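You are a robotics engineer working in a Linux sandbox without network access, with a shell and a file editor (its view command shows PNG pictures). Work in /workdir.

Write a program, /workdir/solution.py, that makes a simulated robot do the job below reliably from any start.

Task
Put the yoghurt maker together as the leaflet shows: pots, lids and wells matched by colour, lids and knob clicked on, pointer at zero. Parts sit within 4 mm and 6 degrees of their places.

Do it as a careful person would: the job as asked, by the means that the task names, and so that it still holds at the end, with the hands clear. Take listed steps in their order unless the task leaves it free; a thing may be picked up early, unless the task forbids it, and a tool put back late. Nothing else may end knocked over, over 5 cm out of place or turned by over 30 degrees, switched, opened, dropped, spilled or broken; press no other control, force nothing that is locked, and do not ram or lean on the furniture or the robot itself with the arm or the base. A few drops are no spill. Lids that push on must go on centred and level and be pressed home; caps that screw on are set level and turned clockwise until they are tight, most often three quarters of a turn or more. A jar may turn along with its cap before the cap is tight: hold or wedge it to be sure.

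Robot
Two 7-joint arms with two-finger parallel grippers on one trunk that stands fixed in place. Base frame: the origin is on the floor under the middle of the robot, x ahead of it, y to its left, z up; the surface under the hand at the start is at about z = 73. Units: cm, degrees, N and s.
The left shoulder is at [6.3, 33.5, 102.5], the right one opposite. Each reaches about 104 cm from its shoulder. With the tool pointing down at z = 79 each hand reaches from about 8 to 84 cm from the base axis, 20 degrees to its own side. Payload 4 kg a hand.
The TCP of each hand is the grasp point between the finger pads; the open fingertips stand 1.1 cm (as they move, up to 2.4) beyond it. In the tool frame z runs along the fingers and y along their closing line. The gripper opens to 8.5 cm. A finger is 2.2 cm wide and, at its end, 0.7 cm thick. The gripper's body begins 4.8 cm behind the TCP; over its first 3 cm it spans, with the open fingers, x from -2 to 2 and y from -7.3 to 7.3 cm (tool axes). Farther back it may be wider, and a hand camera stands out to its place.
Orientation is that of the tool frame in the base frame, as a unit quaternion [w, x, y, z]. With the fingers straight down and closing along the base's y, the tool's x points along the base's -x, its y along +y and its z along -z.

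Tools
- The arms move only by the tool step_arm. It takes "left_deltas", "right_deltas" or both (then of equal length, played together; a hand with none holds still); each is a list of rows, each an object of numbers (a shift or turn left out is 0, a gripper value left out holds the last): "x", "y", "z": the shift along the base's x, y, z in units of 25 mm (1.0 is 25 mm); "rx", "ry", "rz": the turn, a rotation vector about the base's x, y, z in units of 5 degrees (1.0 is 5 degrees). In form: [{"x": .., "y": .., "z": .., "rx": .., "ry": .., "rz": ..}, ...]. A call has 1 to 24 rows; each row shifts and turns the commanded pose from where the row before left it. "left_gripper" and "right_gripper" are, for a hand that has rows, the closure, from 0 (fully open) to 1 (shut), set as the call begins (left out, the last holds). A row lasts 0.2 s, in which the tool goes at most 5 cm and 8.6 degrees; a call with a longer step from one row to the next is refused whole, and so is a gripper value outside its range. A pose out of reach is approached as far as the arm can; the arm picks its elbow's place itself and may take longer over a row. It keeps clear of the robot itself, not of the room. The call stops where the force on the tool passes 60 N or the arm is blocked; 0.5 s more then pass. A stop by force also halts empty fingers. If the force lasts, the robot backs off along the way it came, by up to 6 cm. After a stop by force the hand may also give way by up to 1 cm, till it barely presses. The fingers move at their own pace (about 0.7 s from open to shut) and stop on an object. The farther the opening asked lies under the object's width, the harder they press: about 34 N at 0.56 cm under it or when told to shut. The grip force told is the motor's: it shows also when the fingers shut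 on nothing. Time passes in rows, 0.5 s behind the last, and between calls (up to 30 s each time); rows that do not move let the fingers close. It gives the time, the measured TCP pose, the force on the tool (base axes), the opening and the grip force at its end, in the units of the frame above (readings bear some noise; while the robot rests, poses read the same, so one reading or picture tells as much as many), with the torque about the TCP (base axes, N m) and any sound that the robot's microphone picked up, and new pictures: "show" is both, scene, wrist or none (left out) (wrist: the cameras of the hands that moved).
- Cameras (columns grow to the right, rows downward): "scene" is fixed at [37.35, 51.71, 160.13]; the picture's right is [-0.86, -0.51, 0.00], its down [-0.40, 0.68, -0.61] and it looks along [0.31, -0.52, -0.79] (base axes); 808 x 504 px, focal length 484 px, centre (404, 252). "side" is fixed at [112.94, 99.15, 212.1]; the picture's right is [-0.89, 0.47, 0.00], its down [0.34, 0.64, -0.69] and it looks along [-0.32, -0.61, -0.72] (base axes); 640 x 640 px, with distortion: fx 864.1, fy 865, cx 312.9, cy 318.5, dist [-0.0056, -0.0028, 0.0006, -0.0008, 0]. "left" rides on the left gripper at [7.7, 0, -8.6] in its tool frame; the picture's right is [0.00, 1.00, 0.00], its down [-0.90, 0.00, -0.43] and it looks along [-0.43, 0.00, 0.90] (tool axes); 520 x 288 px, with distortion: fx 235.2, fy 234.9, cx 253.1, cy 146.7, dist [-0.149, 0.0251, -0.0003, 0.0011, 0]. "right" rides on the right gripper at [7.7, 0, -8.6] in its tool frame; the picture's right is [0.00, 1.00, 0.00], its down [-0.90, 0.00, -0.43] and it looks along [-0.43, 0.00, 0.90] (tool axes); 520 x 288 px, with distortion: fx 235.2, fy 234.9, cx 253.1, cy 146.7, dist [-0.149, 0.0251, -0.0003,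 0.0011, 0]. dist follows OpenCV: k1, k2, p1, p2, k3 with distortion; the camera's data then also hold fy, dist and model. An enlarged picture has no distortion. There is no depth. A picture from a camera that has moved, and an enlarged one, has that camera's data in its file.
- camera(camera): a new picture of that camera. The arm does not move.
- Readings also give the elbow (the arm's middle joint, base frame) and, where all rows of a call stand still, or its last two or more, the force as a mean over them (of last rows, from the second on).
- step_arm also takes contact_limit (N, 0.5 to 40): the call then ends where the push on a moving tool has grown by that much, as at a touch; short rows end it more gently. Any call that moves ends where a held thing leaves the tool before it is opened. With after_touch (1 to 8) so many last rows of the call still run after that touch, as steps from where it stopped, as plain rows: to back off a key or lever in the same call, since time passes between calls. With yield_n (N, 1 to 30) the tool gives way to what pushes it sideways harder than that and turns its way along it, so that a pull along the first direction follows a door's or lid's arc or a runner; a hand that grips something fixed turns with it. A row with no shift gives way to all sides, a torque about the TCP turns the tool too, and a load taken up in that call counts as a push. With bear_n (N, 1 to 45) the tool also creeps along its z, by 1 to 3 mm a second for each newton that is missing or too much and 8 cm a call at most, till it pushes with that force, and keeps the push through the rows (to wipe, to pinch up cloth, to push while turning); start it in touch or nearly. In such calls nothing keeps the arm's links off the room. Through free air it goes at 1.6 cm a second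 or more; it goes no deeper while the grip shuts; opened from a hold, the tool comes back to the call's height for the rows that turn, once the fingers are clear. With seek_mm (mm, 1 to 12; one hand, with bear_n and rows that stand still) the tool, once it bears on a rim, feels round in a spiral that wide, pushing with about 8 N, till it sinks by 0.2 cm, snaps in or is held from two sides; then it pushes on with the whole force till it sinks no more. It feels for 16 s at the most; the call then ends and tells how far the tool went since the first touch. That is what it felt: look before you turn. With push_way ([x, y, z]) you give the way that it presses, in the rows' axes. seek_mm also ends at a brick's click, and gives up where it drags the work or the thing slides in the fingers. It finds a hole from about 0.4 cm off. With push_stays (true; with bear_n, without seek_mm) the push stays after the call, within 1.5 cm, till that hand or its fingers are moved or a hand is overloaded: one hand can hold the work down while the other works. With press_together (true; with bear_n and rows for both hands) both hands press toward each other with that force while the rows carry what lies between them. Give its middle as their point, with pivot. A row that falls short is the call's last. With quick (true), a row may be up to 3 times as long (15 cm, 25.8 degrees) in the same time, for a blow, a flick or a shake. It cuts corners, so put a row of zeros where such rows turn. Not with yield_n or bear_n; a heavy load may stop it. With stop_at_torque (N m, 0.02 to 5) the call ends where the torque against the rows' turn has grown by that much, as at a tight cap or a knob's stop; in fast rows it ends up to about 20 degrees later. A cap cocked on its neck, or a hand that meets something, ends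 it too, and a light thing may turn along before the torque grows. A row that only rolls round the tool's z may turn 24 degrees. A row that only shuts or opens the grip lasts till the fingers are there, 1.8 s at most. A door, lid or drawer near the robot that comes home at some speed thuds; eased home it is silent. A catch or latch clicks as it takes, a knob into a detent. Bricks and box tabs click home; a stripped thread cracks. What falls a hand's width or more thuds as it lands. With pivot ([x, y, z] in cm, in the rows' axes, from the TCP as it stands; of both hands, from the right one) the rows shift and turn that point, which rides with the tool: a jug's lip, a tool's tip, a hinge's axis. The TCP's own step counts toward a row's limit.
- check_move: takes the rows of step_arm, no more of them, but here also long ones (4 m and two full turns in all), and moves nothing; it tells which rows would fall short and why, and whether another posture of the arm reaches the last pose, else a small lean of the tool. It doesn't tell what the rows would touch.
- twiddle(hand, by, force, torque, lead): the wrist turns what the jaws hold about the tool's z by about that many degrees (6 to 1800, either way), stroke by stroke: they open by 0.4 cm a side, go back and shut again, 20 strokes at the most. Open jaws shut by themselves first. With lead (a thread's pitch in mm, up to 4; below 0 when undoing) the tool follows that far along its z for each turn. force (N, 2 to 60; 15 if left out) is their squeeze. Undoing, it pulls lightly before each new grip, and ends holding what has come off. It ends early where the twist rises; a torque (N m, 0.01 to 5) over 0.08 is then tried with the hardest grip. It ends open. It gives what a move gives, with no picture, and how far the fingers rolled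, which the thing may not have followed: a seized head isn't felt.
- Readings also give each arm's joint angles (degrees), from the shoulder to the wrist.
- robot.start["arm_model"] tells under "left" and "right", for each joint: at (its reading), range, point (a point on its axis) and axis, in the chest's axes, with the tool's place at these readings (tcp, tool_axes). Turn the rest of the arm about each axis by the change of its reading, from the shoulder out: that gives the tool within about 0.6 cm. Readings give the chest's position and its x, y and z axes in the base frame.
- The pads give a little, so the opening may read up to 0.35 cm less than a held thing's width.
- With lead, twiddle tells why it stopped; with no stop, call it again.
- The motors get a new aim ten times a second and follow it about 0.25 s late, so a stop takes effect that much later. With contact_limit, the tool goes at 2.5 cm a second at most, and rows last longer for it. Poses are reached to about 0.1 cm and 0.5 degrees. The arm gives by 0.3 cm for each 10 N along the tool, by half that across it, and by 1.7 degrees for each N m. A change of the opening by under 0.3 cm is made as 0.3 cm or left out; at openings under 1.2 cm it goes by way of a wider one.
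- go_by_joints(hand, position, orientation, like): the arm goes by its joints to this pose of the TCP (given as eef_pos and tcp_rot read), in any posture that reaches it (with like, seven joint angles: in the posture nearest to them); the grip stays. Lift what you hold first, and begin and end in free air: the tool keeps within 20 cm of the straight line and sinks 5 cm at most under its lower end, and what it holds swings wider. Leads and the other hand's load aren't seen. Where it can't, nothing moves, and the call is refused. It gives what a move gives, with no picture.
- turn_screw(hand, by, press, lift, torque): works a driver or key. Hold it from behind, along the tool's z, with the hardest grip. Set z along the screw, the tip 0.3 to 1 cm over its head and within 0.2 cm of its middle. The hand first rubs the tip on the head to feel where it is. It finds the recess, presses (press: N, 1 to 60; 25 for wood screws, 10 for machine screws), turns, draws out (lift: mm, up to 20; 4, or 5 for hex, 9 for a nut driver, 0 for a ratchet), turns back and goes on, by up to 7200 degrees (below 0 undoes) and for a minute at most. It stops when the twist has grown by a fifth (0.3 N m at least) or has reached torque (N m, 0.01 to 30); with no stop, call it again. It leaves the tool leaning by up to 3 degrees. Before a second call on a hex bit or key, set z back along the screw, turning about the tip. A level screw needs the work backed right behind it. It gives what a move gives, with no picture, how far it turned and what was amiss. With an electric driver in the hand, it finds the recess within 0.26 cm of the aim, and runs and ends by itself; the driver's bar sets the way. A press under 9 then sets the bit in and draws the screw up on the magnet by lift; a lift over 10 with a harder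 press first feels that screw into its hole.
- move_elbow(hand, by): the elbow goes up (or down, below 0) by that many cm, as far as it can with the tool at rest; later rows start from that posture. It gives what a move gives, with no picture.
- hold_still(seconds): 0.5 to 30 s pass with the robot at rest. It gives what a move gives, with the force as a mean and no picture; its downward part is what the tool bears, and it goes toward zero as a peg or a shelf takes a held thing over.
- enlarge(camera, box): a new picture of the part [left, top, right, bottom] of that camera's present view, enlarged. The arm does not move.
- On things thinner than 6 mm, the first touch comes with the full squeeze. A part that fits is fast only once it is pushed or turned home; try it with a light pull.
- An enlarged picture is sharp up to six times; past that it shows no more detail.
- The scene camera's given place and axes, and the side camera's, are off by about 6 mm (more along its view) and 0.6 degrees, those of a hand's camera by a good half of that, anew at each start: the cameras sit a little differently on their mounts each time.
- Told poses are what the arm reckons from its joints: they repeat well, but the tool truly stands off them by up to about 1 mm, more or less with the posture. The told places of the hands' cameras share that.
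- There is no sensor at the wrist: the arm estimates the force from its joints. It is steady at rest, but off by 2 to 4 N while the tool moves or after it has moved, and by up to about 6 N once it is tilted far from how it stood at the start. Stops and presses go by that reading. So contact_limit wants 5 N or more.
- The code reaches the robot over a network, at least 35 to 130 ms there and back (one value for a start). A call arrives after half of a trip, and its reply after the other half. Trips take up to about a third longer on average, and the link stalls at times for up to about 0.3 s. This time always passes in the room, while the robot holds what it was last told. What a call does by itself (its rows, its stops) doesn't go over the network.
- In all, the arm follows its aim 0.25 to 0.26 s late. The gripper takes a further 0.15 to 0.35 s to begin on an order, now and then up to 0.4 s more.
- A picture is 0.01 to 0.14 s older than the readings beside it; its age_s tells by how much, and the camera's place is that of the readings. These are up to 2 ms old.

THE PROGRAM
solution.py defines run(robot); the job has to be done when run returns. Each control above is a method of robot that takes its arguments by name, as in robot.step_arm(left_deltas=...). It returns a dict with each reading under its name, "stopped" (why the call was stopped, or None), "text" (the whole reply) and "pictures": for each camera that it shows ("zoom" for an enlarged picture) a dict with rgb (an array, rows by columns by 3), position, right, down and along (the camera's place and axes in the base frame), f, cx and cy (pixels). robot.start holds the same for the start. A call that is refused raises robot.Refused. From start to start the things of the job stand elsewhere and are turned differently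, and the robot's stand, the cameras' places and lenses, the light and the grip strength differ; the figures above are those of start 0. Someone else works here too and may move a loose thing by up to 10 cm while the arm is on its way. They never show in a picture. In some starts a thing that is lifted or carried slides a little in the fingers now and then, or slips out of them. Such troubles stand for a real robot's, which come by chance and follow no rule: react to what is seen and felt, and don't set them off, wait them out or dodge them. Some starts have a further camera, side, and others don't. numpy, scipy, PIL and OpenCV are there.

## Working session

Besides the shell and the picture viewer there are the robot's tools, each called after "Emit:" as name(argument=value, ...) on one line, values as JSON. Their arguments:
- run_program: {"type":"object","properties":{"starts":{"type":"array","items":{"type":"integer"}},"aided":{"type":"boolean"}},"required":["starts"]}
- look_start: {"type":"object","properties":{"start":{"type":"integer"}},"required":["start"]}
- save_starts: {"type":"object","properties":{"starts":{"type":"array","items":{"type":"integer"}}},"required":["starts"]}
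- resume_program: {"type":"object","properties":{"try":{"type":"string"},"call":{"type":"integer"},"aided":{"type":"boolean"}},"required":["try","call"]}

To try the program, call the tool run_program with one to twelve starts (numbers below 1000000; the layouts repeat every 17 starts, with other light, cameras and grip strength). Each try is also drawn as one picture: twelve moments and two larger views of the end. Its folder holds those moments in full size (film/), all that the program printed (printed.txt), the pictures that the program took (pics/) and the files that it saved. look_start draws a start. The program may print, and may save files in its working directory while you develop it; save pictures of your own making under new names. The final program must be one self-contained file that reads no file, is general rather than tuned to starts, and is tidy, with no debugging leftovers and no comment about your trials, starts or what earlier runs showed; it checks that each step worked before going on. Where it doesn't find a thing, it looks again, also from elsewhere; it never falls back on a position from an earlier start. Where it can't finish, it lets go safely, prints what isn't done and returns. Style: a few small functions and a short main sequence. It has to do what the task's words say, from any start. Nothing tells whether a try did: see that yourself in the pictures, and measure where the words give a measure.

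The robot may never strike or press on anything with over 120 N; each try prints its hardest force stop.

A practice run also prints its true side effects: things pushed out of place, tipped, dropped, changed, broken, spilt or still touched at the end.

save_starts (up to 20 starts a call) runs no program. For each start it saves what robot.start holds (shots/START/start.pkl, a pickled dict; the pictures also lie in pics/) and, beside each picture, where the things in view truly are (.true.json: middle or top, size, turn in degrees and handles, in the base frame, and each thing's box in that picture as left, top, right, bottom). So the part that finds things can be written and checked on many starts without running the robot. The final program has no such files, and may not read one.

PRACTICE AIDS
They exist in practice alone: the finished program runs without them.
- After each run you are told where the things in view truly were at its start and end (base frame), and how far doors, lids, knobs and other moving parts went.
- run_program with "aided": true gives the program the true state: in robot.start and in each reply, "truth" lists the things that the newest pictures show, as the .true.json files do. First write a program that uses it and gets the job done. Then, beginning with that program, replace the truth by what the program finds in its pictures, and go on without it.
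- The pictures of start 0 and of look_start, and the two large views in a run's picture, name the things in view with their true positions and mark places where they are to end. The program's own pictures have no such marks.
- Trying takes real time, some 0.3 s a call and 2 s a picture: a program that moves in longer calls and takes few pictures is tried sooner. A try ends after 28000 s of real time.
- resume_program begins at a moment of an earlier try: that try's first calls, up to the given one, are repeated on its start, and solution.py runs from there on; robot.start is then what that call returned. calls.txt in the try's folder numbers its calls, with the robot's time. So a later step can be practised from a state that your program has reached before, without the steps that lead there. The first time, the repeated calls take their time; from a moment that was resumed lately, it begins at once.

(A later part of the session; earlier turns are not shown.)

```bash
cd /workdir && ls && wc -l src/* && cat src/a_head.py src/b_see.py
```

```text
dev
pics
runs
shots
solution.py
src
start0
  120 src/a_head.py
  173 src/b_see.py
  231 src/c_parts.py
  137 src/d_arm.py
  145 src/e_plan.py
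  236 src/f_steps.py
  112 src/z_debug.py
 1154 total
"""Puts the yoghurt maker together: pots and lids row by row, then the timer knob, then the clear cover.

Lengths are cm and angles degrees. A pose is a 4 x 4 matrix in the robot's base frame. A part's own z runs from its
foot to its top, and the knob's own x runs along its pointer. The maker's own frame lies in the middle of its tray.
"""
import collections
import contextlib
import itertools

import cv2
import numpy as np
from scipy import ndimage, spatial
from scipy.spatial.transform import Rotation

UP = np.array([0.0, 0.0, 1.0])
FLIP = np.diag([1.0, -1, -1, 1])
TABLE, BOARD, TRAY, CLEAR = 73.0, 74.5, 79.0, 86.5
# In the maker's own frame: its board, deck and tray as boxes, the table's near edge, the wall and the leaflet's foot.
BLOCKS = np.array([[(-19.9, -43, -20), (13.1, 43, BOARD - TRAY)], [(-14.1, -13.3, -20), (9.5, 13.3, -1.9)],
                   [(-8.2, -12, -20), (8.2, 12, 0)]])
EDGE, WALL, LEAFLET = -24.0, -63.0, (15.0, -11.0)
WELLS = {'green': (3.9, -8, 0), 'yellow': (3.9, 0, 0), 'red': (3.9, 8, 0),
         'purple': (-3.9, -8, 0), 'orange': (-3.9, 0, 0), 'blue': (-3.9, 8, 0)}
WELL_RIM, SHAFT = 3.15, (-11.5, -7.5, 0)
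# The range of hues and the least saturation.
PAINTS = {'red': (-15, 17, .45), 'orange': (17, 34, .54), 'yellow': (35, 66, .4),
          'green': (66, 135, .27), 'blue': (195, 252, .24), 'purple': (258, 345, .22)}


class Setback(Exception):
    """A step didn't work out; the part is to be looked for and tried again."""


# ---------------------------------------------------------------- geometry

def unit(v):
    return v / np.maximum(np.linalg.norm(v, axis=-1, keepdims=True), 1e-9)


def angle(a, b):
    return np.degrees(np.arccos(np.clip(np.sum(unit(a) * unit(b), -1), -1, 1)))


def heading(degrees):
    a = np.radians(degrees)
    return np.stack([np.cos(a), np.sin(a), 0 * a], -1)


def bearing(v):
    return np.degrees(np.arctan2(v[..., 1], v[..., 0]))


def wrap(degrees):
    return (degrees + 180) % 360 - 180


def turn(degrees):
    return Rotation.from_rotvec(degrees, degrees=True).as_matrix()


def swing(a, b):
    """The least rotation that takes direction a to direction b."""
    return turn(unit(np.cross(a, b) + [1e-8, 0, 0]) * angle(a, b))


def pose(position=(0, 0, 0), axes=np.eye(3)):
    T = np.eye(4)
    T[:3, :3], T[:3, 3] = axes, position
    return T


def apply(T, points):
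    return points @ T[:3, :3].T + T[:3, 3]


def local(T, points):
    return (points - T[:3, 3]) @ T[:3, :3]


def raised(T, height):
    return pose(height * UP) @ T


def spin(degrees):
    return pose(axes=turn(degrees * UP))


def spins(step):
    return np.array([spin(degrees) for degrees in range(0, 360, step)])


def lattice(*axes):
    return np.stack(np.meshgrid(*axes, indexing='ij'), -1).reshape(-1, len(axes))


def box_distance(points, box):
    beyond = np.abs(points - box.mean(0)) - (box[1] - box[0]) / 2
    return np.linalg.norm(np.maximum(beyond, 0), axis=-1)


def score(candidate):
    return candidate[0]


def finger_reach(width):
    """How far the fingertips stand beyond the TCP."""
    return np.interp(width, [3, 5.7, 7.5, 8.5], [2.4, 1.95, 1.5, 1.1])


def hand_boxes(width):
    """The hand as boxes (two opposite corners each) in the tool frame; the first six are the fingers."""
    tip, gap = finger_reach(width), width / 2
    finger = [((-1.1, gap, tip - .7), (1.1, gap + .7, tip)), ((-1.1, gap, tip - 4), (1.1, gap + 1.35, tip - .7)),
              ((-1.5, gap, -9.4), (1.5, gap + 3.2, tip - 4.2))]
    body = [((-2, -7, -9.4), (2, 7, -7)), ((-2, -4.3, -10), (2, 4.3, -4.8)), ((-3.6, -3.6, -32), (3.6, 3.6, -10)),
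            ((-5.5, -1.5, -12), (-3, 1.5, -8.5)), ((3.5, -1.4, -12.5), (9.8, 1.4, -8.5)),
            ((3.5, -5, -16.6), (7.7, 5, -14))]
    return np.array([np.array(box) * [1, side, 1] for box in finger for side in (1, -1)] + body)


# ---------------------------------------------------------------- seeing

# What a fit may change: each row is a shift and a turn in the thing's own axes.
FREE = np.eye(6)
FLAT, AXIAL, SHIFTS, TURNS = FREE[[0, 1, 5]], FREE[:5], FREE[:3], FREE[3:]
GRID = lattice(np.arange(20, 95, .5), np.arange(-75, 75, .5), [0]).reshape(150, 300, 3)


def likeness(rgb, paint):
    """How much each pixel looks like the paint; 'any' keeps all three colours, for edges of any kind."""
    hue, saturation, value = cv2.split(cv2.cvtColor(rgb, cv2.COLOR_RGB2HSV))
    if paint in PAINTS:
        first, last, least = PAINTS[paint]
        glare = np.clip((value - .8) / .15, 0, 1)  # overexposure yellows and pales a colour
        inside = (last - first) / 2 - np.abs(wrap(hue - 7 * glare - (first + last) / 2))
        return np.clip(.5 + inside / 4, 0, 1) * np.clip(.5 + (saturation * (1 + .4 * glare) - least) / .14, 0, 1)
    if paint == 'slate':
        blueness = (rgb[..., 2] - rgb[..., :2].max(2)) / (value + .1)
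        return np.clip([.4 + 8 * blueness, (.55 - saturation) * 10, (.85 - value) * 5], 0, 1).prod(0)
    gain = max(5, 1.8 / (rgb.mean() + .02))
    return {'white': gain * rgb.min(2), 'dark': 1 - rgb.min(2), 'any': gain * rgb}[paint]


class View:
    """A picture of a hand camera, with the place that it was taken from."""

    def __init__(self, arm, picture):
        self.arm, self.picture, self.maps = arm, picture, {}
        axes = np.stack([picture[key] for key in ('right', 'down', 'along')], 1)
        self.told = pose(picture['position'], Rotation.from_matrix(axes).as_matrix())
        fingers = np.zeros(picture['rgb'].shape[:2], np.uint8)
        for box in hand_boxes(arm.width)[:6]:
            corners = self.project(apply(arm.pose, lattice(*box.T)))
            cv2.fillConvexPoly(fingers, cv2.convexHull(np.clip(corners, -5000, 5000).astype(np.int32)), 1)
        self.hidden = cv2.dilate(fingers, np.ones((7, 7))) > 0

    @property
    def pose(self):
        return self.told @ self.arm.mount

    def project(self, points):
        p, seen = self.picture, local(self.pose, points)
        x, y = np.moveaxis(seen[..., :2] / np.maximum(seen[..., 2:], .1), -1, 0)
        k1, k2, p1, p2, k3 = p.get('dist', np.zeros(5))
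        r2 = x * x + y * y
        scale = 1 + r2 * (k1 + r2 * (k2 + r2 * k3))
        x, y = x * scale + 2 * p1 * x * y + p2 * (r2 + 2 * x * x), y * scale + p1 * (r2 + 2 * y * y) + 2 * p2 * x * y
        return np.stack([p['f'] * x + p['cx'], p.get('fy', p['f']) * y + p['cy']], -1) - .5

    def sample(self, paint, points):
        """The likeness to the paint at these points; nan where they are out of sight."""
        key = (paint, *self.arm.white)
        if key not in self.maps:
            rgb = cv2.GaussianBlur((self.picture['rgb'] / 255 / self.arm.white).astype(np.float32), (0, 0), .7)
            self.maps[key] = likeness(rgb, paint).astype(np.float32)
            self.maps[key][self.hidden] = np.nan
        shape = points.shape[:-1] + self.maps[key].shape[2:]
        if not len(points):
            return np.zeros(shape)
        at = self.project(points).astype(np.float32).reshape(len(points), -1, 2)
        return cv2.remap(self.maps[key], at, None, cv2.INTER_LINEAR, borderValue=(np.nan,) * 3).reshape(shape)


def mean_seen(values, axis=0, doubt=.5):
    return np.nansum(values, axis) / (np.isfinite(values).sum(axis) + doubt)


def pixel_size(views, T):
    return np.median([np.linalg.norm(view.pose[:3, 3] - T[:3, 3]) / view.picture['f'] for view in views])


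def overhead(views, paint, z):
    """The paint as if seen from above on a plane at this height."""
    return mean_seen(np.array([view.sample(paint, GRID + z * UP) for view in views]))


def across(T, eye, points, tangents, outward):
    """Outline points given in a thing's own frame, and their outward normals as seen from the eye."""
    normals = unit(np.cross(tangents, points - local(T, eye)))
    return apply(T, points), normals * np.sign(np.sum(normals * outward, 1))[:, None] @ T[:3, :3].T


def rings(radius, centres):
    """The outline of level rings, as a function of the pose and the eye; a radius below 0 makes it face inward."""
    radial = np.tile(heading(np.arange(0, 360, 15.0)), (len(centres), 1))
    points = np.repeat(centres, 24, 0) + radius * radial
    return lambda T, eye: across(T, eye, points, np.cross(UP, radial), radial)


def find_edges(view, paint, points, normals, reach):
    """Looks across the expected outline; gives the points in sight, how far off the edge lies and how clear it is."""
    offsets = np.linspace(-1.5, 1.5, 31) * reach
    profile = view.sample(paint, points[:, None] + offsets[:, None] * normals[:, None])
    step = np.array([1, 2, 3, 3, 2, 0, -2, -3, -3, -2, -1]) / 11
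    drop = ndimage.correlate1d(profile, step, axis=1, mode='nearest')
    drop = np.linalg.norm(drop, axis=2) if drop.ndim > 2 else drop
    seen, drop = np.isfinite(drop[:, 15]), np.nan_to_num(drop)
    best = 5 + np.argmax((drop * (1 - .4 * (offsets / reach) ** 2))[:, 5:-5], 1)
    before, peak, after = (drop[np.arange(len(best)), best + k] for k in (-1, 0, 1))
    shift = np.clip((after - before) / np.maximum(4 * peak - 2 * before - 2 * after, 1e-6), -.5, .5)
    return points[seen], normals[seen], (offsets[best] + shift * reach / 10)[seen], np.clip(peak, 0, 1)[seen]


def nudge(T, step):
    """The pose shifted and turned (by radians) in its own axes."""
    return T @ pose(step[:3], Rotation.from_rotvec(step[3:]).as_matrix())


def slopes(T, points, normals):
    normals = normals @ T[:3, :3]
    return np.hstack([normals, np.cross(local(T, points), normals)])


def basis_in(T, shifts, turns=()):
    """A basis for fit from directions in the base frame."""
    return np.array([[*way @ T[:3, :3], 0, 0, 0] for way in shifts] + [[0, 0, 0, *way @ T[:3, :3]] for way in turns])


def fit(T, outline, paint, views, reaches, basis, calibrate=False):
    """Moves a pose within the basis till its outline lies on the pictures' edges; gives the match (0 to 1) and it."""
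    for reach in reaches:
        found = []
        for view in views:
            points, normals, offset, clear = find_edges(view, paint, *outline(T, view.pose[:3, 3]), reach)
            rows = np.hstack([slopes(T, points, normals) @ basis.T, -calibrate * slopes(view.pose, points, normals)])
            found.append((rows, offset, clear))
        rows, offset, clear = map(np.concatenate, zip(*found))
        if len(rows) < 12:
            return 0.0, T
        step = np.zeros(rows.shape[1])
        for scale in (1, .5, .3, .3):
            weighted = rows.T * (clear / (1 + ((offset - rows @ step) / (scale * reach)) ** 2)) ** 2
            step = np.linalg.solve(weighted @ rows + .1 * np.eye(len(step)), weighted @ offset)
        T = nudge(T, step[:-6] @ basis)
        views[0].arm.mount = nudge(views[0].arm.mount, step[-6:])
    return float(np.mean(clear * (np.abs(offset - rows @ step) < reach / 2))), T


def fit_wells(maker, views, calibrate=False):
    outline = rings(WELL_RIM, list(WELLS.values()))
    return fit(maker, outline, 'dark', views, (1, .8, .6, .4, .3, .2, .2, .2), FLAT, calibrate)


def find_maker(views):
    """Searches the pictures for the six coloured wells; gives the maker's pose."""
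    ring = np.abs(np.hypot(*np.mgrid[-9:10, -9:10]) / 2 - 2.75) < .5
    kernel = ring / ring.sum() - ~ring / (~ring).sum()
    ringed = {paint: np.maximum(cv2.filter2D(overhead(views, paint, TRAY), -1, kernel), 0) ** .5 for paint in WELLS}
    best = (0, 0, 0)
    for yaw in range(-180, 180, 4):
        match = np.mean([np.roll(ringed[paint], np.round(-2 * turn(yaw * UP) @ well)[:2].astype(int), (0, 1))
                         for paint, well in WELLS.items()], 0)
        best = max(best, (match.max(), match.argmax(), yaw))
    if best[0] < .2:
        raise Setback('the maker is not in sight')
    return fit_wells(pose(GRID.reshape(-1, 3)[best[1]] + TRAY * UP) @ spin(best[2]), views)[1]


def calibrate(arm, maker, views):
    """Learns from the tray how the arm's camera sits and tints; gives the maker's pose."""
    match, maker = fit_wells(maker, views, calibrate=True)
    if match < .06:
        arm.mount = np.eye(4)
        raise Setback('the wells are not clearly seen')
    blank = apply(maker, lattice([-.5, 0, .5], np.arange(-10, 10.1, .5), [0]))
    colours = np.vstack([cv2.remap(view.picture['rgb'], view.project(blank).astype(np.float32)[None], None, 1)[0]
                         for view in views])
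    colours = colours[(colours.min(1) > 60) & (colours.max(1) < 250)]
    if len(colours) > 30:
        arm.white = np.median(colours / colours.mean(1, keepdims=True), 0)
    return maker
```

```bash
cd /workdir && cat src/c_parts.py src/d_arm.py
```

```text
# ---------------------------------------------------------------- the parts

class Part:
    """A round part: pose is where it was last seen, seat is its place in the maker's frame."""
    radius = half = foot = bevel = shoulder = 0  # half its height, and how far under its middle it stands
    symmetry, snaps, hollow = 15, False, False
    vividness = .5  # how much its paint counts beside its edges when it is looked for
    leeway, slack = .55, .9  # how far aside it may be seen when seated, and how far above its seat it may be felt

    def __init__(self, paint, seat, under=None):
        self.paint, self.seat, self.under, self.opening = paint, seat, under, 2 * self.radius + 1.4
        self.name = (paint + ' ') * (paint in PAINTS) + type(self).__name__.lower()
        self.pose, self.misses, self.clicked, self.done = None, [], False, False

    def lose(self, reason):
        """Notes that the part isn't where it was thought to be."""
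        self.misses.append(self.pose[:3, 3])
        self.pose = None
        raise Setback(reason)

    def lowest(self, centre, axis):
        return centre[..., 2] - self.half * np.abs(axis[..., 2]) - self.radius * np.hypot(axis[..., 0], axis[..., 1])

    def distance(self, points):
        """How far the points are from the part and from the room under it."""
        points = local(self.pose, np.maximum(points, [-np.inf, -np.inf, self.pose[2, 3]]))
        aside, along = np.hypot(points[..., 0], points[..., 1]) - self.radius, np.abs(points[..., 2]) - self.half
        return np.hypot(np.maximum(aside, 0), np.maximum(along, 0))

    def clashes(self, T, other):
        """Whether this pose would put the part into the room that the other one takes."""
        if other.pose is None or other is self.under:
            return False
        x, y, z = (T - other.pose)[:3, 3]
        return np.hypot(x, y) < .7 * (self.radius + other.radius) and abs(z) < .9 * (self.half + other.half)

    def grip(self, slant):
        """The tool's pose in the part's frame, with the fingers closing along y and slanting from the part's axis."""
        axes = turn([0, slant, 0]) @ FLIP[:3, :3]
        sin, end = np.sin(np.radians(slant)), 1 if abs(slant) < 100 else -1
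        if self.hollow:
            level, aside, beyond = 1.4, 0, 1.8
        elif abs(sin) > .8:
            level, aside, beyond = 0, 0, 1.0
        else:
            aside, beyond = np.clip(1.4 * sin, -.7, .7), 0
            level = .3 - self.half + (1.1 - abs(aside)) * abs(sin)
        return pose(end * level * UP - axes @ [end * aside, 0, finger_reach(2 * self.radius) - beyond], axes)

    def outline(self, T, eye, painted=False):
        """The edges that the eye sees, or only those where the paint ends."""
        radial, spot = heading(np.arange(0, 360, 7.5)), local(T, eye)
        near, pieces = radial @ spot > self.radius, []
        for end in (1, -1):
            facing, mouth = end * spot[2] > self.half, painted and self.hollow and end > 0
            arc = radial[near if mouth or not facing else ~near | (not painted)]
            points = arc * (self.radius - self.bevel) + end * self.half * UP
            pieces.append((points, np.cross(UP, arc), 0 * arc + UP if mouth else arc))
        if self.hollow and not painted:
            arc = radial[near]
            pieces.append((arc * (self.radius - self.bevel / 2) + self.shoulder * UP, np.cross(UP, arc), arc))
        if near.any():
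            aside = np.degrees(np.arccos(self.radius / np.hypot(*spot[:2])))
            levels = np.tile(np.linspace(-.85, .85, int(5 * self.half)) * self.half, 2)[:, None]
            sides = np.repeat(heading(bearing(spot) + np.array([aside, -aside])), len(levels) // 2, 0)
            radii = self.radius - self.bevel * (levels > self.shoulder)
            pieces.append((sides * radii + levels * UP, 0 * sides + UP, sides))
        return across(T, eye, *map(np.vstack, zip(*pieces)))

    def overlap(self, centres, axes, views):
        """For each centre and axis: how well the part's painted shape covers that paint in the pictures, 0 to 1."""
        window = lattice(*[np.linspace(-1.7, 1.7, 16) * self.radius] * 2, [0])
        both, either = np.zeros((len(centres), len(axes))), 20
        for view in views:
            facing = swing(UP, view.pose[:3, 3] - centres.mean(0))
            paint = view.sample(self.paint, centres[:, None] + window @ facing.T)
            tilted = axes @ facing
            way, cos = heading(bearing(tilted)), tilted[:, 2:]
            along, aside, end = way @ window.T, np.cross(UP, way) @ window.T, self.half * np.sqrt(np.abs(1 - cos ** 2))
            bulge = np.sqrt(np.maximum(self.radius ** 2 - aside ** 2, 0))
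            shape = (bulge > 0) & (np.abs(along) < end + np.abs(cos) * bulge)
            if self.hollow:
                shape &= np.abs(along - end) > cos * bulge
            shape, seen, paint = shape.T.astype(np.float32), np.isfinite(paint), np.nan_to_num(paint)
            both, either = both + paint @ shape, either + paint @ (1 - shape) + seen @ shape
        return both / either

    def fit_edges(self, T, views, basis):
        reaches = np.maximum([.5, .4, .3, .25, .2, .15, .15], 2.5 * pixel_size(views, T))
        return fit(T, self.outline, 'any', views, reaches, basis)

    def refine(self, T, views, basis=AXIAL):
        """Fits the outline, first to the paint and then to any edge; gives a score from 0 to 1 and the pose."""
        _, T = fit(T, lambda T, eye: self.outline(T, eye, True), self.paint, views,
                   np.array([.4, .3, .25, .2]) * self.radius, basis if self.paint in PAINTS else basis[:3])
        match, T = self.fit_edges(T, views, basis)
        return match * self.overlap(T[None, :3, 3], T[None, :3, 2], views).item() ** self.vividness, T

    def search(self, views, region):
        """The poses in which the part may lie within this region of the grid, each with its score."""
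        seen = overhead(views, self.paint, BOARD + self.half)
        patch = ndimage.gaussian_filter(seen, 1.2 * self.radius) - ndimage.gaussian_filter(seen, 4 * self.radius)
        peaks = (patch == ndimage.maximum_filter(patch, 9)) & (patch > .02) & region
        return self.search_near(views, GRID[peaks][np.argsort(-patch[peaks])[:6]])

    def search_near(self, views, spots):
        around = heading(np.arange(0, 360, 30))
        axes = unit(np.vstack([UP, -UP, around, around[::2] + 2 * UP, around[1::2] + .8 * UP]))
        shifts, guesses = lattice(*[np.linspace(-1, 1, 7) * self.radius] * 2, np.arange(TABLE + .7, 84, .75)), []
        for spot in spots:
            centres = spot * [1, 1, 0] + shifts
            near = [view for view in views if np.isfinite(view.sample(self.paint, centres[::20])).any()]
            scores = self.overlap(centres, axes, near) * (self.lowest(centres[:, None], axes) > TABLE - .5)
            for rank, axis in enumerate([0, *np.argsort(-scores.max(0))[:6]] if near else []):
                T = pose(centres[scores[:, axis].argmax()], swing(UP, axes[axis]))
                guesses.append((scores[:, axis].max() - .04 * rank, T, near))
        found = [self.refine(T, near) for _, T, near in sorted(guesses, key=score, reverse=True)[:8]]
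        return [(match, T if T[2, 2] > 0 or self.hollow else T @ FLIP) for match, T in found]

    def measure(self, views):
        """The score and the exact pose from close pictures of the place where the part was seen."""
        match, T = self.refine(self.pose, views)
        match, T = max([(match + .03, T), *self.search_near(views, [self.pose[:3, 3]])], key=score)
        if self.hollow:
            match, T = max((match, T), self.refine(T @ FLIP, views), key=score)
        if angle(T[:3, 2], UP) < 10:
            T = self.refine(pose(T[:3, 3], swing(T[:3, 2], UP) @ T[:3, :3]), views, SHIFTS)[1]
            for level in (TABLE, BOARD):
                if abs(T[2, 3] - self.foot - level) < .4:
                    T[2, 3] = level + self.foot
        return match, T


class Pot(Part):
    radius, half, foot, bevel, shoulder, hollow = 2.63, 3.4, 3.4, .23, 2.15, True

    def fit_edges(self, T, views, basis):
        """Where the mouth is in sight, the inner edge of its white rim is the surest guide."""
        found = [super().fit_edges(T, views, basis)]
        if pixel_size(views, T) < .08 and all(angle(local(T, view.pose[:3, 3]), UP) < 55 for view in views):
            rim = rings(-2.21, [self.half * UP])
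            found.append(fit(T, rim, 'white', views, (1, .7, .5, .3, .2, .15, .15), basis))
        return max(found, key=score)


class Lid(Part):
    radius, half, foot, snaps, slack, vividness = 2.85, .7, .7, True, .55, 1


class Knob(Part):
    radius, half, foot, snaps, slack, symmetry = 1.5, .9, .9, True, .4, 360

    def pointer(self, T, views):
        """How clearly the white pointer shows on the top, and the pose spun till its x runs along the pointer."""
        def light(T, points):
            return np.array([view.sample('white', apply(T, points + (self.half + .05) * UP)) / 5 for view in views])

        views = [view for view in views if angle(local(T, view.pose[:3, 3]), UP) < 76]
        if not views:
            return .13, T
        along, aside = np.linspace(.35, 1.15, 9), np.linspace(-.45, .45, 31)
        spokes = mean_seen(light(T, heading(np.arange(0, 360, 3.0))[:, None] * along[:, None]), (0, 2), 1e-3)
        T = T @ spin(3 * ndimage.uniform_filter1d(spokes, 7, mode='wrap').argmax())
        bar = np.nan_to_num(light(T, lattice(along, aside, [0]))).reshape(-1, 9, 31)
        bar = np.maximum(bar - (np.median(bar, 2, keepdims=True) + bar.max(2, keepdims=True)) / 2, 1e-6)
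        slope = np.polyfit(along, np.mean(bar @ aside / bar.sum(2), 0), 1)[0]
        return spokes.max() - np.median(spokes), T @ spin(np.degrees(np.arctan(slope)))

    def measure(self, views):
        match, T = super().measure(views)
        return match, max(self.pointer(T, views), self.pointer(T @ FLIP, views), key=score)[1]


class Cover(Part):
    """The clear cover counts as its white handle, with the shell hanging under it."""
    radius, half, foot, symmetry, leeway = 1.6, .8, 9.6, 180, .3
    shell = np.array([[-8.75, -12.65, -9.6], [8.75, 12.65, -1.1]])

    def lowest(self, centre, axis):
        return centre[..., 2] - self.foot - 1

    def distance(self, points):
        return np.minimum(super().distance(points), box_distance(local(self.pose, points), self.shell))

    def shell_outline(self, T, eye):
        corners = np.array([(1, 1), (-1, 1), (-1, -1), (1, -1)]) * (self.shell[1, :2] - .1)
        sides = np.roll(corners, -1, 0) - corners
        ring = (corners + np.linspace(.15, .85, 16)[:, None, None] * sides).reshape(-1, 2)
        points = np.vstack([np.c_[ring, np.full(64, z)] for z in self.shell[:, 2] - [.2, .65]])
        return across(T, eye, points, np.tile(np.c_[sides, np.zeros(4)], (32, 1)), points * [1, 1, 0])

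    def refine(self, T, views, basis=SHIFTS):
        white, T = fit(T, rings(self.radius, [self.half * UP]), self.paint, views, (1, .8, .6, .4, .3), basis)
        match, T = self.fit_edges(T, views, basis)
        return np.sqrt(white * match), T

    def align(self, T, views):
        """Turns the pose about the handle till the shell's edges match."""
        guesses = [fit(T @ spin(yaw), self.shell_outline, 'any', views, (.8, .4), FREE[5:]) for yaw in range(0, 180, 8)]
        return fit(max(guesses, key=score)[1], self.shell_outline, 'any', views, (.8, .6, .4, .3, .3), TURNS)[1]

    def search(self, views, region):
        """Looks for a white disc that all pictures show in the same place."""
        radius, guesses = np.hypot(*np.mgrid[-5:6, -5:6]) / 2, []
        disc, ring = np.uint8(radius < 1.1), np.uint8(np.abs(radius - 2.4) < .3)
        for z in np.arange(TABLE + self.foot + .4, 91, .7):
            lights = [view.sample(self.paint, GRID + z * UP) for view in views]
            contrasts = [cv2.erode(np.nan_to_num(light, nan=9), disc) - cv2.dilate(np.nan_to_num(light), ring)
                         + 0 * light for light in lights]
            contrast = mean_seen(np.clip(contrasts, 0, .7), doubt=1.5) * region
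            guesses.append((contrast.max(), pose(GRID.reshape(-1, 3)[contrast.argmax()] + (z - self.half) * UP)))
        found = [self.refine(T, views) for contrast, T in guesses if contrast > .05]
        return [(match, self.align(T, views)) for match, T in sorted(found, key=score)[-1:]]

    def measure(self, views):
        match, T = self.refine(self.pose, views)
        near = np.linalg.norm((GRID - self.pose[:3, 3])[..., :2], axis=-1) < 12
        match, T = max([(match + .05, self.align(T, views)), *self.search(views, near)], key=score)
        if angle(T[:3, 2], UP) < 2.5:
            T = pose(T[:3, 3], swing(T[:3, 2], UP) @ T[:3, :3])
        return match, self.refine(T, views)[1]


def leaflet_order():
    parts = []
    for row in (list(WELLS)[:3], list(WELLS)[3:]):
        pots = [Pot(paint, pose(WELLS[paint] + 1.5 * UP)) for paint in row]
        parts += pots + [Lid(pot.paint, raised(pot.seat, 3), under=pot) for pot in pots]
    return parts + [Knob('slate', pose(SHAFT - .9 * UP) @ spin(90)), Cover('white', pose(7.7 * UP))]


# ---------------------------------------------------------------- moving

def frame(lean, yaw):
    """Tool axes with the fingers down and the camera toward yaw, then leant by a level vector of degrees."""
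    return turn(np.cross(lean, UP)) @ turn(yaw * UP) @ FLIP[:3, :3]


def lean_and_yaw(T):
    lean = unit(T[:3, 2] * [1, 1, 0]) * angle(T[:3, 2], -UP)
    return lean, bearing(turn(np.cross(UP, lean)) @ T[:3, 0])


class Arm:
    """One arm with its camera; part is what it holds, and held is that part's pose in the tool frame."""

    def __init__(self, robot, name):
        self.robot, self.name = robot, name
        model = robot.start['arm_model'][name]
        joints = np.array([*model['point'], model['tcp']])
        self.shoulder = robot.start['chest position'] + joints[1]
        self.links = np.linalg.norm(np.diff(joints[1::2], axis=0), axis=1)
        self.roll_sign = np.sign(np.dot(model['axis'][6], joints[6] - joints[7]))
        self.home = pose((45, 1.25 * self.shoulder[1], 103), frame(0 * UP, 0))
        self.mount, self.white, self.part, self.held, self.clicked = np.eye(4), np.ones(3), None, None, False
        self.read(robot.start)
        self.first_pose, self.first_view = self.pose, View(self, robot.start['pictures'][name])

    def read(self, reply):
        axes = Rotation.from_quat(np.roll(reply[self.name + '_tcp_rot'], -1)).as_matrix()
        self.pose, self.width = pose(reply[self.name + '_eef_pos'], axes), reply[self.name + '_grip_width']
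        self.joints, self.elbow = reply[self.name + '_joint angles'], reply[self.name + '_elbow'] - self.shoulder
        heard = ' '.join(line for line in reply['text'].splitlines() if line.startswith('heard'))
        if 'snap' in heard or 'pop' in heard:
            self.clicked = heard.rfind('snap') > heard.rfind('pop')

    def step(self, rows=({},), **options):
        """One call of step_arm; gives why it stopped, or None."""
        reply = self.robot.step_arm(**{self.name + '_deltas': list(rows)}, **options)
        self.read(reply)
        if self.part and self.width < 2 * self.part.radius - .8:
            self.part.pose = self.part = None
            raise Setback('it slipped out of the fingers')
        return reply['stopped']

    def grip(self, opening):
        self.part = None
        self.step(**{self.name + '_gripper': float(np.clip(1 - opening / 8.5, 0, 1))})

    def press(self, force, **options):
        self.step([{}] * 5, bear_n=force, push_way=[0, 0, -1], **options)

    def wrist(self, tools):
        return tools[..., :3, 3] - self.links[2] * tools[..., :3, 2] - self.shoulder

    def move(self, goal, stride=4.5, **options):
        """Goes straight to the goal, rolling the way round that the last joint allows; tells if it was stopped."""
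        (lean, yaw), (goal_lean, goal_yaw) = lean_and_yaw(self.pose), lean_and_yaw(goal)
        now, neutral = bearing(self.wrist(self.pose)) + self.roll_sign * self.joints[6], bearing(self.wrist(goal))
        yaw, goal_yaw = now + wrap(yaw - now), neutral + wrap(goal_yaw - neutral)
        shift, swung = (goal - self.pose)[:3, 3], np.linalg.norm(goal_lean - lean) + abs(goal_yaw - yaw)
        count = 1 + int(max(np.linalg.norm(shift) / stride, swung / 8))
        path = list(map(frame, np.linspace(lean, goal_lean, count + 1), np.linspace(yaw, goal_yaw, count + 1)))
        turns = [Rotation.from_matrix(b @ a.T).as_rotvec(degrees=True) / 5 for a, b in zip(path, path[1:])]
        rows = [dict(zip(('x', 'y', 'z', 'rx', 'ry', 'rz'), np.r_[shift / count / 2.5, t].tolist())) for t in turns]
        return any(self.step((rows + [{}])[first:first + 24], **options) for first in range(0, count, 24))

    def miss(self, goal):
        """How far the tool is from the goal, with 6 degrees counting as 1 cm."""
        gap = np.linalg.inv(goal) @ self.pose
        return max(np.linalg.norm(gap[:3, 3]), np.degrees(Rotation.from_matrix(gap[:3, :3]).magnitude()) / 6)

    def settle(self, goal, within=.1):
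        for _ in range(3):
            if self.miss(goal) > within and self.move(goal):
                raise Setback(f'the {self.name} arm was stopped')
        if self.miss(goal) > within + .5:
            raise Setback(f'the {self.name} arm fell short')

    def lower(self, goal, stride=.5):
        """Goes slowly to the goal; tells whether it touched something on the way."""
        return self.move(goal, stride, contact_limit=8)

    def aloft(self, T):
        """The pose raised till the hand and its load pass over everything on the table."""
        lowest = apply(T, np.vstack([lattice(*box.T) for box in hand_boxes(0)]))[:, 2].min()
        if self.part:
            load = T @ self.held
            lowest = min(lowest, self.part.lowest(load[:3, 3], load[:3, 2]))
        return raised(T, max(CLEAR - lowest, 0))

    def rise(self):
        if self.miss(self.aloft(self.pose)) > .5:
            self.move(self.aloft(self.pose), stride=2.5)

    def travel(self, goal, within=1.0):
        """Rises, then goes over everything to the place above the goal, and brings a sagging elbow up again."""
        self.rise()
        self.settle(self.aloft(goal), within)
        if abs(self.elbow @ unit(np.cross(UP, self.wrist(self.pose)))) > 8:
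            self.read(self.robot.move_elbow(hand=self.name, by=20))

    def unwind(self):
        """Goes home by the joints if the wrist has flipped over."""
        if self.joints[5] < 0 or abs(self.joints[4]) > 110:
            self.move(raised(self.pose, 8))
            quaternion = np.roll(Rotation.from_matrix(self.home[:3, :3]).as_quat(), 1)
            self.read(self.robot.go_by_joints(hand=self.name, position=self.home[:3, 3].tolist(),
                                              orientation=quaternion.tolist(), like=[0, 15, 0, 90, 0, 75, 0]))

    def look(self, target=None, size=0):
        """A picture of the hand's camera; with a target, enlarged to this many cm around it."""
        if target is None:
            return View(self, self.robot.camera(camera=self.name)['pictures'][self.name])
        lens, target = self.first_view, apply(self.first_pose, local(self.pose, target))
        half = lens.picture['f'] * size / local(lens.pose, target)[2]
        limit = np.array(lens.picture['rgb'].shape[1::-1])
        centre = np.clip(lens.project(target), 0, limit)
        box = np.r_[np.maximum(centre - half, 0), np.minimum(centre + half, limit)]
        return View(self, self.robot.enlarge(camera=self.name, box=box.tolist())['pictures']['zoom'])

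    def strain(self, tools, maker):
        """A cost for how awkward each tool pose is with the elbow up; infinite where the arm can't take it."""
        wrist, (upper, fore, _), (_, y, z) = self.wrist(tools), self.links, tools[:, :3, :3].transpose(2, 0, 1)
        near, way = np.linalg.norm(wrist, axis=1, keepdims=True), unit(wrist)
        far = np.maximum(near[:, 0], np.linalg.norm(wrist + np.maximum(CLEAR + 4 - tools[:, 2, 3:], 0) * UP, axis=1))
        along = (upper ** 2 - fore ** 2 + near ** 2) / (2 * near)
        elbow = way * along + unit(UP - way * way[:, 2:]) * np.sqrt(np.maximum(upper ** 2 - along ** 2, 0))
        forearm, outward = wrist - elbow, np.sum(elbow * unit(wrist * [1, 1, 0]), 1)
        dip, lean = 90 - angle(z, np.cross(np.cross(UP, wrist), forearm)), angle(z, -UP)
        elbow_room, wrist_room = local(maker, self.shoulder + np.array([elbow, wrist]))[..., 1] - WALL
        excess = np.array([(far - upper - fore + 13) / 11.5, (42 - near[:, 0]) / 12, (10 - outward) / 10,
                           (angle(forearm, z) - 90) / 24, (40 - dip) / 25, angle(np.cross(z, forearm), y) / 155,
                           (22 - self.shoulder[0] - wrist[:, 0]) / 10, (18 - elbow_room) / 10, (18 - wrist_room) / 12])
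        cost = 5 * np.sum(np.maximum(excess, 0) ** 3, 0) + (lean / 25) ** 2
        return np.where((excess.max(0) < 1) & (lean < 62), cost, np.inf)
```

```bash
cd /workdir && cat src/e_plan.py
```

```text
# ---------------------------------------------------------------- planning

def hand_points(part):
    """Points on the hand's surface, with the fingers both shut on the part and opened around it."""
    boxes, points = [*hand_boxes(2 * part.radius)[:2], *hand_boxes(part.opening)], []
    for box, spacing in zip(boxes, [.8] * 4 + [1.2] * 2 + [2.2] * 9):
        inside = lattice(*[np.linspace(a, b, 2 + int(abs(b - a) / spacing)) for a, b in box.T])
        points.append(inside[np.isclose(inside[:, None], box).any((1, 2))])
    return np.vstack(points)


def square_up(T, closing):
    """The part's pose spun about its axis till its y runs along this closing line."""
    return T @ spin(bearing(closing @ T[:3, :3]) - 90)


class Bench:
    """What is known of the table; doubt grows with each setback and varies the plans."""

    def __init__(self, robot):
        self.arms, self.parts = [Arm(robot, 'right'), Arm(robot, 'left')], leaflet_order()
        self.maker, self.busy, self.doubt, self.random = None, None, 0, np.random.default_rng(0)

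    def use(self, arm):
        """Gets the other arm out of this one's way."""
        for other in self.arms:
            if other is not arm and other.miss(other.home) > 3:
                other.travel(other.home, 3)
        self.busy = arm

    def gaps(self, points, but):
        """How far the points are from the table, the wall, the leaflet, the maker and each part but one."""
        around = local(self.maker, points)
        x, y, z = np.moveaxis(around, -1, 0)
        leaflet = np.maximum(.9 * (LEAFLET[0] + .5 * (z + TRAY - TABLE) - x), LEAFLET[1] - y)
        low, high = points.reshape(-1, 3).min(0) - 18, points.reshape(-1, 3).max(0) + 18
        others = [part for part in self.parts if part is not but and part.pose is not None
                  and np.all((low < part.pose[:3, 3]) & (part.pose[:3, 3] < high))]
        return np.array([points[..., 2] - TABLE, y - WALL, np.maximum(leaflet, .5 + leaflet / 8),
                         *[box_distance(around, block) for block in BLOCKS],
                         *[part.distance(points) for part in others]])

    def cost(self, arm, tools, part):
        """A cost for each tool pose, from the arm's strain and the hand's clearance; infinite where it can't be."""
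        cost = arm.strain(tools, self.maker) + 1.5 * (arm is not self.busy)
        cost += self.random.uniform(0, self.doubt, len(tools))
        within = np.isfinite(cost)
        if within.any():
            points = hand_points(part) @ tools[within, :3, :3].transpose(0, 2, 1) + tools[within, None, :3, 3]
            gaps = self.gaps(points, part).min(2)
            cost[within] += np.where(gaps.min(0) > .1, 8 * np.exp(-gaps / .35).sum(0), np.inf)
        return cost

    def seats(self, part):
        """The poses in which the part is rightly seated."""
        return self.maker @ part.seat @ spins(part.symmetry)

    def misfit(self, part):
        """Whether the part was seen on its seat, and by how many degrees it is turned from its place."""
        gaps = np.linalg.inv(self.seats(part)) @ part.pose
        (x, y, z), twist = gaps[0, :3, 3], min(bearing(gaps[:, :3, 0]), key=abs) * (part.symmetry > 15)
        if part.clicked:
            return np.linalg.norm([x, y, z]) < 1.5, twist
        level = angle(gaps[0, :3, 2], UP) < (22 if part.snaps else 6)  # a press levels a cocked lid
        return np.hypot(x, y) < part.leeway and abs(z) < .65 and level, twist

    def free_spots(self, part, size):
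        """Some flat spots with this much room around them, and their costs."""
        spots = lattice(np.arange(-16, 24, 2.0), np.arange(WALL + 10, -WALL - 8, 2.0), [BOARD - TRAY])
        on_board = box_distance(spots, BLOCKS[0] + [(4, 4, 0), (-4, -4, 0)]) == 0
        flat = on_board | (box_distance(spots, BLOCKS[0]) > size)
        spots = apply(self.maker, spots - (BOARD - TABLE) * ~on_board[:, None] * UP)[flat]
        room = np.delete(self.gaps(spots + 2 * UP, part), [0, 3], 0).min(0) - size
        costs = 4 / (1 + np.abs(room)) + .04 * np.linalg.norm(spots - self.maker[:3, 3], axis=1)
        spread = []
        for cost, spot in sorted(zip(costs[room > .5], spots[room > .5]), key=score):
            if all(np.linalg.norm(spot - other) > 5 for _, other in spread):
                spread.append((cost, spot))
        return spread[:30]

    def rests(self, part):
        """Poses in which the part can be set down, upright or lying handy for the next grip, and their costs."""
        spots = list(itertools.product(self.free_spots(part, 15.5 if isinstance(part, Cover) else 4), spins(30)))
        poses = np.array([pose(spot) @ yaw for (_, spot), yaw in spots]).reshape(-1, 4, 4)
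        costs, upright = np.array([cost for (cost, _), _ in spots]), raised(poses, part.foot)
        if isinstance(part, (Cover, Lid)):
            return upright, costs
        lying = raised(poses, part.radius) @ pose(axes=turn([0, 90, 0]))
        handy = np.min([self.cost(arm, lying @ part.grip(-45) @ roll, part)
                        for arm, roll in itertools.product(self.arms, spins(180))], 0)
        lying_costs = costs + 22 + np.minimum(handy, 30)
        return np.vstack([upright, lying, lying @ spin(180)]), np.r_[costs, lying_costs, lying_costs]

    def plan_grip(self, part, goal):
        """The arm and the tool pose to pick the part with, and whether that grip can take it to the goal too."""
        level = square_up(part.pose, np.cross(UP, part.pose[:3, 2]) + [0, 1e-6, 0])
        turns, picks, plans = np.linalg.inv(part.pose) @ level @ spins(15), [], []
        for arm, slant in itertools.product(self.arms, range(-150, 151, 10)):
            grips = turns @ part.grip(slant)
            tools = part.pose @ grips
            fair = (np.abs(tools[:, 2, 1]) < .06) & (tools[:, 2, 2] < -.55)
            costs = np.full(len(tools), np.inf)
            costs[fair] = self.cost(arm, tools[fair], part)
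            if np.isfinite(costs).any():
                picks.append((costs.min(), arm, slant, tools[costs.argmin()]))
            if np.isfinite(costs).any() and abs(slant) <= 50:
                seating = self.cost(arm, goal @ grips, part) + (slant / 15) ** 2
                costs += np.tile(seating.reshape(-1, part.symmetry // 15).min(0), 360 // part.symmetry)
                plans.append((costs.min(), arm, tools[costs.argmin()], True))
        detour = 20 if angle(part.pose[:3, 2], UP) < 10 else 6
        rests, rest_costs = self.rests(part)
        for cost, arm, slant, tool in sorted(picks, key=score):
            if len(rests) and cost + detour + 5 < min(map(score, plans), default=np.inf):
                resting = self.cost(arm, rests @ part.grip(slant), part) + rest_costs
                plans.append((cost + detour + resting.min(), arm, tool, False))
        if not np.isfinite(min(map(score, plans), default=np.inf)):
            raise Setback('the fingers find no room around it')
        return min(plans, key=score)[1:]

    def plan_place(self, arm, poses, costs=0):
        """The tool pose that puts the held part into the one of these poses that suits the arm best."""
        tools = poses @ np.linalg.inv(arm.held)
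        costs = costs + self.cost(arm, tools, arm.part)
        if not np.isfinite(costs).any():
            raise Setback('the hand finds no room to put it')
        return tools[costs.argmin()]

    def plan_looks(self, part):
        """An arm and two tool poses that see the part from different sides."""
        centre, distance, plans = part.pose[:3, 3], 24 if isinstance(part, Cover) else 16, []
        for arm in self.arms:
            out = bearing(centre - arm.shoulder)
            leans = lattice(np.arange(-20, 56, 7.5), np.arange(-30, 31, 7.5), [0]) @ turn(out * UP).T
            tools = np.array([arm.aloft(pose(centre - distance * R[:, 2], R)) for R in (frame(v, out) for v in leans)])
            costs = .5 * self.cost(arm, tools, part) + .5 * (arm is not self.busy)
            rays = unit((tools @ np.linalg.inv(arm.first_pose) @ arm.first_view.pose)[:, :3, 3] - centre)
            one, two = rays[:, None], rays[None]
            pairs = costs[:, None] + costs + ((angle(one, two) - 50) / 6) ** 2 + (angle(one + two, UP) / 10) ** 2
            pairs -= 10 * np.abs((one - two) @ (part.pose[:3, 2] * [1, 1, 0]))
            plans.append((pairs.min(), arm, tools[list(np.unravel_index(pairs.argmin(), pairs.shape))]))
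        if not np.isfinite(min(map(score, plans))):
            raise Setback('it is out of reach')
        return min(plans, key=score)[1:]
```

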